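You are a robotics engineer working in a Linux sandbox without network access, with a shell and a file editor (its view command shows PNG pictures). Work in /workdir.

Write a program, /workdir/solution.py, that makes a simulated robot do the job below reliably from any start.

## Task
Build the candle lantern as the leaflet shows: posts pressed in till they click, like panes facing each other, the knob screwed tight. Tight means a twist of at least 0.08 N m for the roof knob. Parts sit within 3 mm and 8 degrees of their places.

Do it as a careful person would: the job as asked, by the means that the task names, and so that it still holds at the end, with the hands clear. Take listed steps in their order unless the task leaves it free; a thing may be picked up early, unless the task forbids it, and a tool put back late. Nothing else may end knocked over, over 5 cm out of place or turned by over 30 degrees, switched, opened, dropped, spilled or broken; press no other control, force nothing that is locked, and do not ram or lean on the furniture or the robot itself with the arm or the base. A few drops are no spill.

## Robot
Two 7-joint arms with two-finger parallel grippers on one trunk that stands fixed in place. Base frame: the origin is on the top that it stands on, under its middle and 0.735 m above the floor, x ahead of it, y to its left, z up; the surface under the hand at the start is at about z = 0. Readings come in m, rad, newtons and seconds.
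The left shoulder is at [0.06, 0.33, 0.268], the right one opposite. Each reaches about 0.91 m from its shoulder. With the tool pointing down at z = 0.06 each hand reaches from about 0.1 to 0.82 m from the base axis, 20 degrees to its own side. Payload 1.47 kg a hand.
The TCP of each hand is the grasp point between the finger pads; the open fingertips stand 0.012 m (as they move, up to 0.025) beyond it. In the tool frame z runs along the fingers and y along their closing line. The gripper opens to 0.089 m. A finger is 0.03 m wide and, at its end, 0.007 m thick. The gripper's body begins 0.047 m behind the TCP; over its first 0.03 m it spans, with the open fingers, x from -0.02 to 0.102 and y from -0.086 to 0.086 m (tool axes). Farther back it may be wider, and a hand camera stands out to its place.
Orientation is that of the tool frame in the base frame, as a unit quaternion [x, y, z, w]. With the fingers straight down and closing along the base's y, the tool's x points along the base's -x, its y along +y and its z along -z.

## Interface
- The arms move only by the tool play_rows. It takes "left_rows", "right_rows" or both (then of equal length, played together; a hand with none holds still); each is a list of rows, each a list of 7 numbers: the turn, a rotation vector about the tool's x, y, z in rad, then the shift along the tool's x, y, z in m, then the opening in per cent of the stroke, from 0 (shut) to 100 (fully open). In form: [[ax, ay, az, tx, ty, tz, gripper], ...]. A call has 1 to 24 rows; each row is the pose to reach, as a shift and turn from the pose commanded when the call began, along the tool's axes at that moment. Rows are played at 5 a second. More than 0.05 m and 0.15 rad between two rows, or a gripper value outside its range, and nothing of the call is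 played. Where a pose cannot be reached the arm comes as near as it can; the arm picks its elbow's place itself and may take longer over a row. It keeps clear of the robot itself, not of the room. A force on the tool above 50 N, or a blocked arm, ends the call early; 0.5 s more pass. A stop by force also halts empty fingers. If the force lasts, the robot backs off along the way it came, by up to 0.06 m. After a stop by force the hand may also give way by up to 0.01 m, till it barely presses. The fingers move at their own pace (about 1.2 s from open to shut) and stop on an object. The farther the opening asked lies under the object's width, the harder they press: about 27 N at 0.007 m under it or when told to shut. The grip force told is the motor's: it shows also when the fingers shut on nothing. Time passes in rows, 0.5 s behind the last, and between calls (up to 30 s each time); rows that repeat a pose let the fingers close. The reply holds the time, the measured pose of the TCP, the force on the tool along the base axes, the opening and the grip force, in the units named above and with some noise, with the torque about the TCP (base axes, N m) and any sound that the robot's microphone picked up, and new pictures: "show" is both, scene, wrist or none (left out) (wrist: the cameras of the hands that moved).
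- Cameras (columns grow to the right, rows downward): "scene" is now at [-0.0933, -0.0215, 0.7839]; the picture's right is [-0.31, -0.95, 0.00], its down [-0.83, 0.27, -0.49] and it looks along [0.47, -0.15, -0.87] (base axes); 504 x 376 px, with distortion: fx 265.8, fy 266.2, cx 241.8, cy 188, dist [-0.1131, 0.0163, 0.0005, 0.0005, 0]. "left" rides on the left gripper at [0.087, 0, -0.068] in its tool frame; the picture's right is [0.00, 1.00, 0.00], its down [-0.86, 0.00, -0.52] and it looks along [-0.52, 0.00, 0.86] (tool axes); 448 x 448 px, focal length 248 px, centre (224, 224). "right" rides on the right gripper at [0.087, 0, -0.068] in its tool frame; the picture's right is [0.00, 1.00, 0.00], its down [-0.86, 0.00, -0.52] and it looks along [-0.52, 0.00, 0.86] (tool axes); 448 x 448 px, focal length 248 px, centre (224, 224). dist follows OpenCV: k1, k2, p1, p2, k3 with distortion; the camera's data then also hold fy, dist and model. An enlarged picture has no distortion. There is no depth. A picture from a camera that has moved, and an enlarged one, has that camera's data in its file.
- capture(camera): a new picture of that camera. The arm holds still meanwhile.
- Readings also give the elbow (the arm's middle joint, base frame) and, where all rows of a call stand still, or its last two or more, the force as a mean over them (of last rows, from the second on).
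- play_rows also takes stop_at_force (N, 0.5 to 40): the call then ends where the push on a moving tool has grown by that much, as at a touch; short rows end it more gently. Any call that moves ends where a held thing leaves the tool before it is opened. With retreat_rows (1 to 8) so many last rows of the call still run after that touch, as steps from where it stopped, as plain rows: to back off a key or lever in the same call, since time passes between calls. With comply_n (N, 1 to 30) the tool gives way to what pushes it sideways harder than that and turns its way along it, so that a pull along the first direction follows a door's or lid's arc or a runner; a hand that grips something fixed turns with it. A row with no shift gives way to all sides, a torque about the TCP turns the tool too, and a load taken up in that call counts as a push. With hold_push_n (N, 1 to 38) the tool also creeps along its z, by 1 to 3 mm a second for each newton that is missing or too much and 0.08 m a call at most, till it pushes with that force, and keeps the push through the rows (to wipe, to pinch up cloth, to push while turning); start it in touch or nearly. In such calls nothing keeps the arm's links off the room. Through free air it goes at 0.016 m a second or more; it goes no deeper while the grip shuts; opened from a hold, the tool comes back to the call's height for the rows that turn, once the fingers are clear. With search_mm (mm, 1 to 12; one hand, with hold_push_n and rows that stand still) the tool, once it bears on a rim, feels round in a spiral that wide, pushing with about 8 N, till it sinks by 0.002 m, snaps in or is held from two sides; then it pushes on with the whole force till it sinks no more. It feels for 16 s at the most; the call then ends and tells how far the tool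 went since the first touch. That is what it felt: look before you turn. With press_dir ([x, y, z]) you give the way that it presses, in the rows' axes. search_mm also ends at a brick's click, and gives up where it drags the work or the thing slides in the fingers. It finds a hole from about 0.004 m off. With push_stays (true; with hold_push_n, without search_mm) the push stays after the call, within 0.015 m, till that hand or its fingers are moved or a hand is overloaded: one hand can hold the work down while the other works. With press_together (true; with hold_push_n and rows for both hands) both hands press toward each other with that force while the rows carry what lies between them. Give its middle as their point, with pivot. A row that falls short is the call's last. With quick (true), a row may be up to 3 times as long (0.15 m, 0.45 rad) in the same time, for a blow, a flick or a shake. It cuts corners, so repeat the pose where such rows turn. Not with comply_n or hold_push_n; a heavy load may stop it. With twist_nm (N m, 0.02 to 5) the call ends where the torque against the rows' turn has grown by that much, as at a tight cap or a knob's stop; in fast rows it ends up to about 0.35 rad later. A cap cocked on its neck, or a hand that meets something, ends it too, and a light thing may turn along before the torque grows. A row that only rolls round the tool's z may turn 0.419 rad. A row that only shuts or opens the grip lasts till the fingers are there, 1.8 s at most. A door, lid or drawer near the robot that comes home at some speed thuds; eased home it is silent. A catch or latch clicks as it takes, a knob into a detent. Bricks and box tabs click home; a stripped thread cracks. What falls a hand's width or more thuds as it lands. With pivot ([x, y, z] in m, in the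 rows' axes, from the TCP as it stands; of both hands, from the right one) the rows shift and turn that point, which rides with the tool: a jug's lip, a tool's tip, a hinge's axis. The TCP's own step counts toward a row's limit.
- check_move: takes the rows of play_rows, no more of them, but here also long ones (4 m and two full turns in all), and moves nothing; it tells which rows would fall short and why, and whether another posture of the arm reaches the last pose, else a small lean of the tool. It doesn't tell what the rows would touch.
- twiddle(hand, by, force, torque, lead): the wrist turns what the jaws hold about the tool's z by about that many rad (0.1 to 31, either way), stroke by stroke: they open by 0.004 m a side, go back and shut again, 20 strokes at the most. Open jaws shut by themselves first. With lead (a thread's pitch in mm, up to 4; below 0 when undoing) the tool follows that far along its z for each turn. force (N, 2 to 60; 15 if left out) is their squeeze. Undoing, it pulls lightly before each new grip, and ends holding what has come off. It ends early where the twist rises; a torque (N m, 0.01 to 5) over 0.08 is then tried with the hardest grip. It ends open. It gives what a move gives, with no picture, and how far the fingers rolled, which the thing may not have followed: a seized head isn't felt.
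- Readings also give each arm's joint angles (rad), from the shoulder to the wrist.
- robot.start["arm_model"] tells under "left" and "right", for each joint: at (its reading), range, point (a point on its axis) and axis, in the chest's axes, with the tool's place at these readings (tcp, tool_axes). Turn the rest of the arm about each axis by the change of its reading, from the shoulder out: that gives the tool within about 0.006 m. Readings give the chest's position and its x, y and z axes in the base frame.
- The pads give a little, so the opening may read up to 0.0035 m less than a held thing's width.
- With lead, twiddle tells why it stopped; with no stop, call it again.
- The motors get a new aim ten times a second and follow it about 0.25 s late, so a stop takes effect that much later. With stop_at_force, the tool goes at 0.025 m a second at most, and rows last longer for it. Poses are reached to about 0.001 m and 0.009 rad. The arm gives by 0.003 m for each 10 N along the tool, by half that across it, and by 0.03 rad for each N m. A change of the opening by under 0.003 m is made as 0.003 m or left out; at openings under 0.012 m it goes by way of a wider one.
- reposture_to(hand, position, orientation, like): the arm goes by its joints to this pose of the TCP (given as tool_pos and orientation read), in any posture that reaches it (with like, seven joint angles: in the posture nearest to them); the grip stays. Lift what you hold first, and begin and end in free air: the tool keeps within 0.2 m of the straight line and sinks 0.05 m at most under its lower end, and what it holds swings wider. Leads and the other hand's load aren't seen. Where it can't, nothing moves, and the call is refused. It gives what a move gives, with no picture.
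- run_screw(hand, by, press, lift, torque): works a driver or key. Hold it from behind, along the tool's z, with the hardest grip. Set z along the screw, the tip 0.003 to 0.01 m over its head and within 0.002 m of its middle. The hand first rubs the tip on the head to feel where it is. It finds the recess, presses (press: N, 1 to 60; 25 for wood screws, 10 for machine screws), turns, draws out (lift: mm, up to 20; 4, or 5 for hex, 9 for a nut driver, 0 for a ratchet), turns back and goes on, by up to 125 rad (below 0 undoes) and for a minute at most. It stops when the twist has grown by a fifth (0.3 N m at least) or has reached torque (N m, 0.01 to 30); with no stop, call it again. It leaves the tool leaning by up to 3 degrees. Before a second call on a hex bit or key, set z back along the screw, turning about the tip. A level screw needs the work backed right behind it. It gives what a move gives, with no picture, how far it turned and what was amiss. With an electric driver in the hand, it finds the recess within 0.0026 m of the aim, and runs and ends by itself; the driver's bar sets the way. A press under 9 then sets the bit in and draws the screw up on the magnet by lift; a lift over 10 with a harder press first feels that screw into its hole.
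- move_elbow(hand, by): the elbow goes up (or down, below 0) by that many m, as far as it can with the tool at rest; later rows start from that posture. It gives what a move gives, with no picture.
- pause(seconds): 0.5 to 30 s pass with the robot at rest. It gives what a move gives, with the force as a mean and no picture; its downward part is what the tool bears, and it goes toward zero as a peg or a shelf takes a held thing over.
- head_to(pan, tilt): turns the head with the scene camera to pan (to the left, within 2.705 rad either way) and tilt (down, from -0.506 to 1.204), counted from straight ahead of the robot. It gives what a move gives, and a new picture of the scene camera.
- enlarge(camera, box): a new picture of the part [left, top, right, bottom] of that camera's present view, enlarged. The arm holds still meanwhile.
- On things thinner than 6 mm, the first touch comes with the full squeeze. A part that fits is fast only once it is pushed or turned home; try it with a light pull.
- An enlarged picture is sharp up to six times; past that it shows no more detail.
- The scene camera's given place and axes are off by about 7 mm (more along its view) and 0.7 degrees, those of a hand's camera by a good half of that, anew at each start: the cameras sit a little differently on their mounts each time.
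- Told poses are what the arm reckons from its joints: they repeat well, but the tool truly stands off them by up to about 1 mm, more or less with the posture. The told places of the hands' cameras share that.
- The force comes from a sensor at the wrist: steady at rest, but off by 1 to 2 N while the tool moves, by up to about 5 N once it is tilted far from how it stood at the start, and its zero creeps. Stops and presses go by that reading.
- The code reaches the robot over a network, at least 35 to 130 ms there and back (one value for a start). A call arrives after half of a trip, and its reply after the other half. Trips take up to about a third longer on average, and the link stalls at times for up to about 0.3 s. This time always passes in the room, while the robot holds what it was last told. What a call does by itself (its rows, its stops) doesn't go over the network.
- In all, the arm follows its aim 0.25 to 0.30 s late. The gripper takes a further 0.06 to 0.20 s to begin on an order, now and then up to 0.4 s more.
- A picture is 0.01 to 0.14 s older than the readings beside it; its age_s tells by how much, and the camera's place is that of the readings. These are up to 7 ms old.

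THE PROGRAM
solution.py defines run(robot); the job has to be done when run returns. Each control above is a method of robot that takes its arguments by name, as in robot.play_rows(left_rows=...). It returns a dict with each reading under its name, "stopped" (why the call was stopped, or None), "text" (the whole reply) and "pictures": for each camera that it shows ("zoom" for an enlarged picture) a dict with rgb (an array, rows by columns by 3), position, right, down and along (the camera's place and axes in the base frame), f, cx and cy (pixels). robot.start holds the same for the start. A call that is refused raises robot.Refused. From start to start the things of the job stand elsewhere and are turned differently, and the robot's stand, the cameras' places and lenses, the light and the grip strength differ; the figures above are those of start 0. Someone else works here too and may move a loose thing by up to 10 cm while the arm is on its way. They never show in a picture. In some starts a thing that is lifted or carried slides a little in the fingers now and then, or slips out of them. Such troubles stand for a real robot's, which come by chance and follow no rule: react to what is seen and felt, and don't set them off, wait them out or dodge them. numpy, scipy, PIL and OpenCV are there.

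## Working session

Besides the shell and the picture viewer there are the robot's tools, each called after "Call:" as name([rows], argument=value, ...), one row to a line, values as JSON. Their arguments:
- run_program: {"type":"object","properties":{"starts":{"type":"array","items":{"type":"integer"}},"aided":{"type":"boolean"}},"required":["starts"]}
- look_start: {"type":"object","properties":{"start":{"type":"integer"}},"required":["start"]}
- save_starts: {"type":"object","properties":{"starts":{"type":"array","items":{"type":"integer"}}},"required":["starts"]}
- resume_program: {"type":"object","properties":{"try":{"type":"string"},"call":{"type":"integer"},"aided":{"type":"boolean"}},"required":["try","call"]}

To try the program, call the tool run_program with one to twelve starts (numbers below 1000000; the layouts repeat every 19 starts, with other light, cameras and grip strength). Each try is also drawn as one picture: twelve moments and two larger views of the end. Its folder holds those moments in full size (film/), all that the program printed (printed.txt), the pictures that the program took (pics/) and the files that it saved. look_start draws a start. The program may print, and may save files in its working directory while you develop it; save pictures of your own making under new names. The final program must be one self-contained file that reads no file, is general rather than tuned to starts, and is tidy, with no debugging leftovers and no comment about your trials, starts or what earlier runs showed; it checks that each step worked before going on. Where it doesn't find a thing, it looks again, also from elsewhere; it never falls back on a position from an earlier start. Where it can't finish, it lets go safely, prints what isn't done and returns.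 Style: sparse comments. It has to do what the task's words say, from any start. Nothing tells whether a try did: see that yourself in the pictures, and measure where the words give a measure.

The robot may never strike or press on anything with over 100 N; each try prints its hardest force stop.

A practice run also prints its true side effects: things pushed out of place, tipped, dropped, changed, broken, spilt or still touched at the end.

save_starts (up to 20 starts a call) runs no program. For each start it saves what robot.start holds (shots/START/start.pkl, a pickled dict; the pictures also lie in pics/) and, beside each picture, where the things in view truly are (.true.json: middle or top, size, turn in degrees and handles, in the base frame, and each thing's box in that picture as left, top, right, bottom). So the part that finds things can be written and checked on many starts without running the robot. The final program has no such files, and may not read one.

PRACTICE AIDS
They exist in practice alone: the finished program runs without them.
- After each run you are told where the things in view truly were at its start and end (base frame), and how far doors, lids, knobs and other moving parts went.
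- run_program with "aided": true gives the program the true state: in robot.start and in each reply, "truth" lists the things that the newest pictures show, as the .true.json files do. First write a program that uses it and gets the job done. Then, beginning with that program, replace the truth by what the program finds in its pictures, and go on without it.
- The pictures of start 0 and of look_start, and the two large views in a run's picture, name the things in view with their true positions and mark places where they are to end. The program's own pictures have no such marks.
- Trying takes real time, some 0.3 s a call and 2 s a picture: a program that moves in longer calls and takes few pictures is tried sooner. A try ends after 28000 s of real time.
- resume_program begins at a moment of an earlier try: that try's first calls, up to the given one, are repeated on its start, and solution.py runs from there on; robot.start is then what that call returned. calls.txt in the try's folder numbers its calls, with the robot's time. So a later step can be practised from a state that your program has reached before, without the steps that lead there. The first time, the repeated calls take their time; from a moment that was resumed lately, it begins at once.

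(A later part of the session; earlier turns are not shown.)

Call:
run_program(starts=[32,30,26,21,22,23,24,25,28,29,31,34], aided=true)

```text
start 32: the program ran to its end; ended at 1087 s after 581 calls; force stops 0; side effects: none; picture: runs/016_start32/film.png
truly, at the start (base frame, m): red candle middle [0.288, 0.138, 0.015], turned 77.0 degrees; orange lantern pane middle [0.62, -0.092, 0.059], turned 0.0 degrees; orange lantern pane middle [0.735, 0.038, 0.059], turned 0.0 degrees; white lantern pane middle [0.735, -0.092, 0.059], turned 0.0 degrees; white lantern pane middle [0.62, 0.038, 0.059], turned 0.0 degrees; lantern roof middle [0.2, -0.08, 0.035], turned 0.0 degrees; lantern post middle [0.16, 0.055, 0.071], turned 0.0 degrees; lantern post middle [0.22, 0.055, 0.071], turned 0.0 degrees; lantern post middle [0.28, 0.055, 0.071], turned 0.0 degrees; lantern post middle [0.34, 0.055, 0.071], turned 0.0 degrees; roof knob middle [0.565, 0.212, 0.013], turned -35.0 degrees; lantern base middle [0.46, -0.03, 0.022], turned 0.0 degrees; green work board middle [0.46, -0.02, 0.014], turned 0.0 degrees
truly, at the end (base frame, m): red candle middle [0.46, -0.031, 0.038], turned 96.0 degrees; orange lantern pane middle [0.46, -0.072, 0.079], turned -1.0 degrees; white lantern pane middle [0.417, -0.03, 0.079], turned -90.0 degrees; white lantern pane middle [0.502, -0.029, 0.079], turned -90.0 degrees; lantern roof middle [0.46, -0.03, 0.155], turned 1.0 degrees; lantern post middle [0.502, -0.072, 0.077], turned -90.0 degrees; lantern post middle [0.418, 0.012, 0.077], turned 0.0 degrees; lantern post middle [0.502, 0.012, 0.077], turned -1.0 degrees; lantern post middle [0.418, -0.072, 0.077], turned -1.0 degrees; roof knob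 middle [0.46, -0.03, 0.187], turned -63.0 degrees
Trying again: the post slipped out.
The lantern is built.

start 30: the program ran to its end; ended at 1251 s after 675 calls; force stops 0; side effects: none; picture: runs/016_start30/film.png
truly, at the start (base frame, m): red candle middle [0.335, -0.05, 0.018], turned 0.0 degrees; orange lantern pane middle [0.62, -0.092, 0.059], turned 0.0 degrees; white lantern pane middle [0.735, -0.092, 0.059], turned 0.0 degrees; white lantern pane middle [0.62, 0.038, 0.059], turned 0.0 degrees; lantern roof middle [0.2, -0.08, 0.035], turned 0.0 degrees; lantern post middle [0.16, 0.055, 0.071], turned 0.0 degrees; lantern post middle [0.22, 0.055, 0.071], turned 0.0 degrees; lantern post middle [0.28, 0.055, 0.071], turned 0.0 degrees; lantern post middle [0.34, 0.055, 0.071], turned 0.0 degrees; roof knob middle [0.439, 0.207, 0.014], turned -161.0 degrees; lantern base middle [0.46, -0.03, 0.022], turned 0.0 degrees; green work board middle [0.46, -0.02, 0.014], turned 0.0 degrees
truly, at the end (base frame, m): white lantern pane middle [0.418, -0.03, 0.079], turned -90.0 degrees; lantern roof middle [0.46, -0.03, 0.155], turned 1.0 degrees; lantern post middle [0.418, -0.072, 0.077], turned 0.0 degrees; lantern post middle [0.418, 0.012, 0.077], turned 0.0 degrees; lantern post middle [0.502, -0.072, 0.077], turned 0.0 degrees; roof knob middle [0.46, -0.03, 0.187], turned 143.0 degrees
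Trying again: the white pane slipped out.
Trying again: the white pane slipped out.
The lantern is built.

start 26: the program ran to its end; ended at 917 s after 511 calls; force stops 0; side effects: none; picture: runs/016_start26/film.png
truly, at the start (base frame, m): red candle middle [0.257, 0.142, 0.014], turned -175.0 degrees; orange lantern pane middle [0.62, -0.092, 0.059], turned 0.0 degrees; orange lantern pane middle [0.735, 0.038, 0.059], turned 0.0 degrees; white lantern pane middle [0.735, -0.092, 0.059], turned 0.0 degrees; white lantern pane middle [0.62, 0.038, 0.059], turned 0.0 degrees; lantern roof middle [0.2, -0.08, 0.035], turned 0.0 degrees; lantern post middle [0.16, 0.055, 0.071], turned 0.0 degrees; lantern post middle [0.22, 0.055, 0.071], turned 0.0 degrees; lantern post middle [0.28, 0.055, 0.071], turned 0.0 degrees; lantern post middle [0.34, 0.055, 0.071], turned 0.0 degrees; roof knob middle [0.325, -0.13, 0.025], turned 0.0 degrees; lantern base middle [0.46, -0.03, 0.022], turned 0.0 degrees; green work board middle [0.46, -0.02, 0.014], turned 0.0 degrees; lantern leaflet middle [0.758, 0.26, 0.133], turned 4.0 degrees
truly, at the end (base frame, m): red candle middle [0.46, -0.03, 0.038], turned 177.0 degrees; orange lantern pane middle [0.46, 0.012, 0.079], turned 0.0 degrees; white lantern pane middle [0.418, -0.03, 0.079], turned -90.0 degrees; white lantern pane middle [0.502, -0.03, 0.079], turned -90.0 degrees; lantern roof middle [0.46, -0.031, 0.155], turned 1.0 degrees; lantern post middle [0.418, -0.072, 0.077], turned -90.0 degrees; lantern post middle [0.502, -0.072, 0.077], turned -90.0 degrees; lantern post middle [0.418, 0.012, 0.077], turned 0.0 degrees; lantern post middle [0.502, 0.012, 0.077], turned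 0.0 degrees; roof knob middle [0.46, -0.031, 0.187], turned 4.0 degrees
The lantern is built.

start 21: the program ran to its end; ended at 946 s after 515 calls; force stops 0; side effects: none; picture: runs/016_start21/film.png
truly, at the start (base frame, m): red candle middle [0.414, 0.107, 0.018], turned 86.0 degrees; orange lantern pane middle [0.62, -0.092, 0.059], turned 0.0 degrees; orange lantern pane middle [0.735, 0.038, 0.059], turned 0.0 degrees; white lantern pane middle [0.735, -0.092, 0.059], turned 0.0 degrees; white lantern pane middle [0.62, 0.038, 0.059], turned 0.0 degrees; lantern roof middle [0.2, -0.08, 0.035], turned 0.0 degrees; lantern post middle [0.16, 0.055, 0.071], turned 0.0 degrees; lantern post middle [0.22, 0.055, 0.071], turned 0.0 degrees; lantern post middle [0.28, 0.055, 0.071], turned 0.0 degrees; lantern post middle [0.34, 0.055, 0.071], turned 0.0 degrees; roof knob middle [0.368, 0.222, 0.016], turned -75.0 degrees; lantern base middle [0.46, -0.03, 0.022], turned 0.0 degrees; green work board middle [0.46, -0.02, 0.014], turned 0.0 degrees; lantern leaflet middle [0.807, 0.269, 0.133], turned 3.0 degrees
truly, at the end (base frame, m): red candle middle [0.459, -0.03, 0.038], turned 70.0 degrees; orange lantern pane middle [0.46, -0.072, 0.079], turned 0.0 degrees; white lantern pane middle [0.417, -0.03, 0.079], turned -90.0 degrees; white lantern pane middle [0.501, -0.03, 0.079], turned -90.0 degrees; lantern roof middle [0.46, -0.03, 0.155], turned 1.0 degrees; lantern post middle [0.502, -0.072, 0.077], turned 0.0 degrees; lantern post middle [0.418, 0.012, 0.077], turned 90.0 degrees; lantern post middle [0.418, -0.072, 0.077], turned 0.0 degrees; lantern post middle [0.502, 0.012, 0.077], turned 0.0 degrees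; roof knob middle [0.46, -0.03, 0.187], turned -93.0 degrees
The lantern is built.

start 22: the program ran to its end; ended at 1032 s after 540 calls; force stops 0; side effects: none; picture: runs/016_start22/film.png
truly, at the start (base frame, m): red candle middle [0.229, 0.196, 0.009], turned -53.0 degrees; orange lantern pane middle [0.62, -0.092, 0.059], turned 0.0 degrees; orange lantern pane middle [0.735, 0.038, 0.059], turned 0.0 degrees; white lantern pane middle [0.735, -0.092, 0.059], turned 0.0 degrees; white lantern pane middle [0.62, 0.038, 0.059], turned 0.0 degrees; lantern roof middle [0.2, -0.08, 0.035], turned 0.0 degrees; lantern post middle [0.16, 0.055, 0.071], turned 0.0 degrees; lantern post middle [0.22, 0.055, 0.071], turned 0.0 degrees; lantern post middle [0.28, 0.055, 0.071], turned 0.0 degrees; lantern post middle [0.34, 0.055, 0.071], turned 0.0 degrees; roof knob middle [0.325, -0.13, 0.025], turned 0.0 degrees; lantern base middle [0.46, -0.03, 0.022], turned 0.0 degrees; green work board middle [0.46, -0.02, 0.014], turned 0.0 degrees
truly, at the end (base frame, m): red candle middle [0.46, -0.031, 0.038], turned -88.0 degrees; orange lantern pane middle [0.461, 0.012, 0.079], turned 0.0 degrees; orange lantern pane middle [0.46, -0.072, 0.079], turned 0.0 degrees; white lantern pane middle [0.418, -0.031, 0.079], turned 90.0 degrees; white lantern pane middle [0.502, -0.03, 0.079], turned 90.0 degrees; lantern roof middle [0.46, -0.03, 0.155], turned 1.0 degrees; lantern post middle [0.418, -0.072, 0.077], turned -90.0 degrees; lantern post middle [0.502, -0.072, 0.077], turned -90.0 degrees; lantern post middle [0.502, 0.012, 0.077], turned 0.0 degrees; lantern post middle [0.418, 0.012, 0.077], turned 0.0 degrees; roof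 knob middle [0.46, -0.03, 0.187], turned 11.0 degrees
Trying again: the white pane slipped out.
The lantern is built.

start 23: the program ran to its end; ended at 933 s after 512 calls; force stops 0; side effects: none; picture: runs/016_start23/film.png
truly, at the start (base frame, m): red candle middle [0.179, 0.125, 0.018], turned 57.0 degrees; orange lantern pane middle [0.62, -0.092, 0.059], turned 0.0 degrees; orange lantern pane middle [0.735, 0.038, 0.059], turned 0.0 degrees; white lantern pane middle [0.735, -0.092, 0.059], turned 0.0 degrees; white lantern pane middle [0.62, 0.038, 0.059], turned 0.0 degrees; lantern roof middle [0.2, -0.08, 0.035], turned 0.0 degrees; lantern post middle [0.16, 0.055, 0.071], turned 0.0 degrees; lantern post middle [0.22, 0.055, 0.071], turned 0.0 degrees; lantern post middle [0.28, 0.055, 0.071], turned 0.0 degrees; lantern post middle [0.34, 0.055, 0.071], turned 0.0 degrees; roof knob middle [0.325, -0.13, 0.025], turned 0.0 degrees; lantern base middle [0.46, -0.03, 0.022], turned 0.0 degrees; green work board middle [0.46, -0.02, 0.014], turned 0.0 degrees
truly, at the end (base frame, m): red candle middle [0.46, -0.031, 0.038], turned 15.0 degrees; orange lantern pane middle [0.46, 0.012, 0.079], turned 0.0 degrees; orange lantern pane middle [0.46, -0.072, 0.079], turned 0.0 degrees; white lantern pane middle [0.419, -0.03, 0.079], turned -90.0 degrees; white lantern pane middle [0.502, -0.03, 0.079], turned -90.0 degrees; lantern roof middle [0.46, -0.03, 0.155], turned 1.0 degrees; lantern post middle [0.418, -0.072, 0.077], turned -90.0 degrees; lantern post middle [0.502, -0.073, 0.077], turned -90.0 degrees; lantern post middle [0.418, 0.012, 0.077], turned 0.0 degrees; lantern post middle [0.502, 0.011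, 0.077], turned 0.0 degrees; roof knob middle [0.46, -0.03, 0.187], turned 4.0 degrees
The lantern is built.

start 24: the program ran to its end; ended at 943 s after 512 calls; force stops 0; side effects: none; picture: runs/016_start24/film.png
truly, at the start (base frame, m): red candle middle [0.395, 0.108, 0.018], turned -1.0 degrees; orange lantern pane middle [0.62, -0.092, 0.059], turned 0.0 degrees; orange lantern pane middle [0.735, 0.038, 0.059], turned 0.0 degrees; white lantern pane middle [0.735, -0.092, 0.059], turned 0.0 degrees; white lantern pane middle [0.62, 0.038, 0.059], turned 0.0 degrees; lantern roof middle [0.2, -0.08, 0.035], turned 0.0 degrees; lantern post middle [0.16, 0.055, 0.071], turned 0.0 degrees; lantern post middle [0.22, 0.055, 0.071], turned 0.0 degrees; lantern post middle [0.28, 0.055, 0.071], turned 0.0 degrees; lantern post middle [0.34, 0.055, 0.071], turned 0.0 degrees; roof knob middle [0.325, -0.13, 0.025], turned 0.0 degrees; lantern base middle [0.46, -0.03, 0.022], turned 0.0 degrees; green work board middle [0.46, -0.02, 0.014], turned 0.0 degrees; lantern leaflet middle [0.817, 0.242, 0.133], turned 0.0 degrees
truly, at the end (base frame, m): red candle middle [0.461, -0.029, 0.038], turned -25.0 degrees; orange lantern pane middle [0.46, -0.072, 0.079], turned 0.0 degrees; white lantern pane middle [0.418, -0.03, 0.079], turned -90.0 degrees; white lantern pane middle [0.502, -0.03, 0.079], turned -90.0 degrees; lantern roof middle [0.46, -0.03, 0.155], turned 1.0 degrees; lantern post middle [0.502, -0.072, 0.077], turned 0.0 degrees; lantern post middle [0.418, 0.012, 0.077], turned 90.0 degrees; lantern post middle [0.418, -0.072, 0.077], turned 0.0 degrees; lantern post middle [0.502, 0.012, 0.077], turned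 0.0 degrees; roof knob middle [0.46, -0.03, 0.187], turned -6.0 degrees
The lantern is built.

start 25: the program ran to its end; ended at 889 s after 506 calls; force stops 0; side effects: none; picture: runs/016_start25/film.png
truly, at the start (base frame, m): red candle middle [0.418, 0.247, 0.009], turned 97.0 degrees; orange lantern pane middle [0.62, -0.092, 0.059], turned 0.0 degrees; orange lantern pane middle [0.735, 0.038, 0.059], turned 0.0 degrees; white lantern pane middle [0.735, -0.092, 0.059], turned 0.0 degrees; white lantern pane middle [0.62, 0.038, 0.059], turned 0.0 degrees; lantern roof middle [0.2, -0.08, 0.035], turned 0.0 degrees; lantern post middle [0.16, 0.055, 0.071], turned 0.0 degrees; lantern post middle [0.22, 0.055, 0.071], turned 0.0 degrees; lantern post middle [0.28, 0.055, 0.071], turned 0.0 degrees; lantern post middle [0.34, 0.055, 0.071], turned 0.0 degrees; roof knob middle [0.325, -0.13, 0.025], turned 0.0 degrees; lantern base middle [0.46, -0.03, 0.022], turned 0.0 degrees; green work board middle [0.46, -0.02, 0.014], turned 0.0 degrees
truly, at the end (base frame, m): red candle middle [0.459, -0.031, 0.038], turned 72.0 degrees; orange lantern pane middle [0.46, -0.072, 0.079], turned 0.0 degrees; white lantern pane middle [0.417, -0.031, 0.079], turned -90.0 degrees; white lantern pane middle [0.501, -0.031, 0.079], turned -90.0 degrees; lantern roof middle [0.459, -0.031, 0.155], turned 1.0 degrees; lantern post middle [0.501, 0.012, 0.077], turned 90.0 degrees; lantern post middle [0.418, -0.073, 0.077], turned 0.0 degrees; lantern post middle [0.417, 0.011, 0.077], turned 1.0 degrees; lantern post middle [0.502, -0.072, 0.077], turned 0.0 degrees; roof knob middle [0.459, -0.031, 0.187], turned 1.0 degrees
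The lantern is built.

start 28: the program ran to its end; ended at 895 s after 513 calls; force stops 0; side effects: none; picture: runs/016_start28/film.png
truly, at the start (base frame, m): red candle middle [0.335, -0.05, 0.018], turned 0.0 degrees; orange lantern pane middle [0.62, -0.092, 0.059], turned 0.0 degrees; orange lantern pane middle [0.735, 0.038, 0.059], turned 0.0 degrees; white lantern pane middle [0.735, -0.092, 0.059], turned 0.0 degrees; white lantern pane middle [0.62, 0.038, 0.059], turned 0.0 degrees; lantern roof middle [0.2, -0.08, 0.035], turned 0.0 degrees; lantern post middle [0.16, 0.055, 0.071], turned 0.0 degrees; lantern post middle [0.22, 0.055, 0.071], turned 0.0 degrees; lantern post middle [0.28, 0.055, 0.071], turned 0.0 degrees; lantern post middle [0.34, 0.055, 0.071], turned 0.0 degrees; roof knob middle [0.348, 0.154, 0.016], turned -86.0 degrees; lantern base middle [0.46, -0.03, 0.022], turned 0.0 degrees; green work board middle [0.46, -0.02, 0.014], turned 0.0 degrees
truly, at the end (base frame, m): red candle middle [0.461, -0.03, 0.038], turned 21.0 degrees; orange lantern pane middle [0.46, -0.071, 0.079], turned 0.0 degrees; white lantern pane middle [0.418, -0.03, 0.079], turned -90.0 degrees; white lantern pane middle [0.502, -0.03, 0.079], turned -90.0 degrees; lantern roof middle [0.461, -0.03, 0.155], turned 1.0 degrees; lantern post middle [0.502, -0.072, 0.077], turned 0.0 degrees; lantern post middle [0.502, 0.012, 0.077], turned 89.0 degrees; lantern post middle [0.418, -0.072, 0.077], turned 0.0 degrees; lantern post middle [0.419, 0.012, 0.077], turned 0.0 degrees; roof knob middle [0.461, -0.03, 0.187], turned -103.0 degrees
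The lantern is built.

start 29: the program ran to its end; ended at 1021 s after 557 calls; force stops 0; side effects: none; picture: runs/016_start29/film.png
truly, at the start (base frame, m): red candle middle [0.152, 0.22, 0.009], turned -38.0 degrees; orange lantern pane middle [0.62, -0.092, 0.059], turned 0.0 degrees; orange lantern pane middle [0.735, 0.038, 0.059], turned 0.0 degrees; white lantern pane middle [0.735, -0.092, 0.059], turned 0.0 degrees; white lantern pane middle [0.62, 0.038, 0.059], turned 0.0 degrees; lantern roof middle [0.2, -0.08, 0.035], turned 0.0 degrees; lantern post middle [0.16, 0.055, 0.071], turned 0.0 degrees; lantern post middle [0.22, 0.055, 0.071], turned 0.0 degrees; lantern post middle [0.28, 0.055, 0.071], turned 0.0 degrees; lantern post middle [0.34, 0.055, 0.071], turned 0.0 degrees; roof knob middle [0.325, -0.13, 0.025], turned 0.0 degrees; lantern base middle [0.46, -0.03, 0.022], turned 0.0 degrees; green work board middle [0.46, -0.02, 0.014], turned 0.0 degrees; lantern leaflet middle [0.763, 0.275, 0.133], turned 2.0 degrees
truly, at the end (base frame, m): red candle middle [0.46, -0.031, 0.038], turned 34.0 degrees; orange lantern pane middle [0.46, 0.011, 0.079], turned 0.0 degrees; white lantern pane middle [0.502, -0.031, 0.079], turned -90.0 degrees; white lantern pane middle [0.418, -0.03, 0.079], turned -90.0 degrees; lantern roof middle [0.46, -0.03, 0.155], turned 1.0 degrees; lantern post middle [0.419, -0.073, 0.077], turned -90.0 degrees; lantern post middle [0.503, -0.072, 0.077], turned -89.0 degrees; lantern post middle [0.418, 0.011, 0.077], turned 0.0 degrees; lantern post middle [0.502, 0.012, 0.077], turned 0.0 degrees; roof knob middle [0.46, -0.03, 0.187], turned 2.0 degrees
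Trying again: the roof is not where it was.
The lantern is built.

start 31: the program ran to its end; ended at 1042 s after 566 calls; force stops 0; side effects: none; picture: runs/016_start31/film.png
truly, at the start (base frame, m): red candle middle [0.335, -0.05, 0.018], turned 0.0 degrees; orange lantern pane middle [0.62, -0.092, 0.059], turned 0.0 degrees; orange lantern pane middle [0.735, 0.038, 0.059], turned 0.0 degrees; white lantern pane middle [0.735, -0.092, 0.059], turned 0.0 degrees; white lantern pane middle [0.62, 0.038, 0.059], turned 0.0 degrees; lantern roof middle [0.2, -0.08, 0.035], turned 0.0 degrees; lantern post middle [0.16, 0.055, 0.071], turned 0.0 degrees; lantern post middle [0.22, 0.055, 0.071], turned 0.0 degrees; lantern post middle [0.28, 0.055, 0.071], turned 0.0 degrees; lantern post middle [0.34, 0.055, 0.071], turned 0.0 degrees; roof knob middle [0.139, 0.106, 0.025], turned -52.0 degrees; lantern base middle [0.46, -0.03, 0.022], turned 0.0 degrees; green work board middle [0.46, -0.02, 0.014], turned 0.0 degrees; lantern leaflet middle [0.775, 0.25, 0.133], turned -1.0 degrees
truly, at the end (base frame, m): red candle middle [0.46, -0.029, 0.038], turned 6.0 degrees; orange lantern pane middle [0.46, 0.012, 0.079], turned 0.0 degrees; white lantern pane middle [0.418, -0.03, 0.079], turned -90.0 degrees; white lantern pane middle [0.502, -0.031, 0.079], turned -90.0 degrees; lantern roof middle [0.46, -0.03, 0.155], turned 1.0 degrees; lantern post middle [0.418, -0.072, 0.077], turned -90.0 degrees; lantern post middle [0.418, 0.012, 0.077], turned 0.0 degrees; lantern post middle [0.502, -0.072, 0.077], turned 180.0 degrees; lantern post middle [0.502, 0.012, 0.077], turned 0.0 degrees; roof knob middle [0.46, -0.03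, 0.187], turned -138.0 degrees
Trying again: the post slipped out.
The lantern is built.

start 34: the program ran to its end; ended at 887 s after 504 calls; force stops 0; side effects: none; picture: runs/016_start34/film.png
truly, at the start (base frame, m): red candle middle [0.539, 0.121, 0.018], turned -87.0 degrees; orange lantern pane middle [0.62, -0.092, 0.059], turned 0.0 degrees; orange lantern pane middle [0.735, 0.038, 0.059], turned 0.0 degrees; white lantern pane middle [0.735, -0.092, 0.059], turned 0.0 degrees; white lantern pane middle [0.62, 0.038, 0.059], turned 0.0 degrees; lantern roof middle [0.2, -0.08, 0.035], turned 0.0 degrees; lantern post middle [0.16, 0.055, 0.071], turned 0.0 degrees; lantern post middle [0.22, 0.055, 0.071], turned 0.0 degrees; lantern post middle [0.28, 0.055, 0.071], turned 0.0 degrees; lantern post middle [0.34, 0.055, 0.071], turned 0.0 degrees; roof knob middle [0.325, -0.13, 0.025], turned 0.0 degrees; lantern base middle [0.46, -0.03, 0.022], turned 0.0 degrees; green work board middle [0.46, -0.02, 0.014], turned 0.0 degrees
truly, at the end (base frame, m): red candle middle [0.46, -0.029, 0.038], turned -94.0 degrees; orange lantern pane middle [0.46, -0.073, 0.079], turned 0.0 degrees; white lantern pane middle [0.418, -0.03, 0.079], turned 90.0 degrees; white lantern pane middle [0.502, -0.03, 0.079], turned -90.0 degrees; lantern roof middle [0.46, -0.03, 0.155], turned 1.0 degrees; lantern post middle [0.418, 0.012, 0.077], turned 0.0 degrees; lantern post middle [0.418, -0.072, 0.077], turned 0.0 degrees; lantern post middle [0.502, 0.012, 0.077], turned 0.0 degrees; lantern post middle [0.502, -0.072, 0.077], turned 0.0 degrees; roof knob middle [0.46, -0.03, 0.187], turned 8.0 degrees
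The lantern is built.
```

```bash
cd /workdir && ls && ls runs | tail -30 && cat dev/lg.sh && cat dev/mk.sh && wc -l src/*.py dev/layer.py
```

```text
dev
pics
runs
shots
solution.py
src
start0
v
010_start8
011_start13
012_start0
012_start1
012_start11
012_start15
012_start17
012_start18
012_start7
012_start8
013_start1
014_start1
015_start19
015_start26
015_start27
015_start30
015_start32
015_start37
016_start21
016_start22
016_start23
016_start24
016_start25
016_start26
016_start28
016_start29
016_start30
016_start31
016_start32
016_start34
#!/bin/bash
# short log view
for r in "$@"; do echo "=== $r"; grep -a "TROUBLE\|BLOCKED\|STAGE\|twiddled" /workdir/runs/$r/log.txt | sed -e 's/  */ /g' | cut -c1-190; tail -1 /workdir/runs/$r/log.txt | cut -c1-10; tail -2 /workdir/runs/$r/printed.txt | cut -c1-200; done
#!/bin/bash
# dev build: sources + dev layer + optional experiment hooks
cd /workdir; cat src/[a-z]_*.py dev/layer.py "$@" > solution.py; python3 -c "import ast;ast.parse(open('/workdir/solution.py').read())"
  228 src/a_geometry.py
   87 src/b_parts.py
  247 src/c_vision.py
  162 src/d_arm.py
  110 src/e_moves.py
   72 src/f_kinds.py
  155 src/g_scene.py
  157 src/h_plans.py
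  413 src/i_job.py
   39 dev/layer.py
 1670 total
```

```bash
cd /workdir && for s in 32 30 26 21 22 23 24 25 28 29 31 34; do echo "=== $s"; grep -E "TROUBLE|BLOCKED" runs/016_start$s/log.txt | cut -c1-200; done
```

```text
=== 32
 387  675 TROUBLE the post slipped out
=== 30
 589  952 TROUBLE the white pane slipped out
 662 1024 TROUBLE the white pane slipped out
=== 26
=== 21
=== 22
 582  960 TROUBLE the white pane slipped out
=== 23
=== 24
=== 25
=== 28
=== 29
 746 1181 TROUBLE the roof is not where it was
=== 31
 201  389 TROUBLE the post slipped out
=== 34
```

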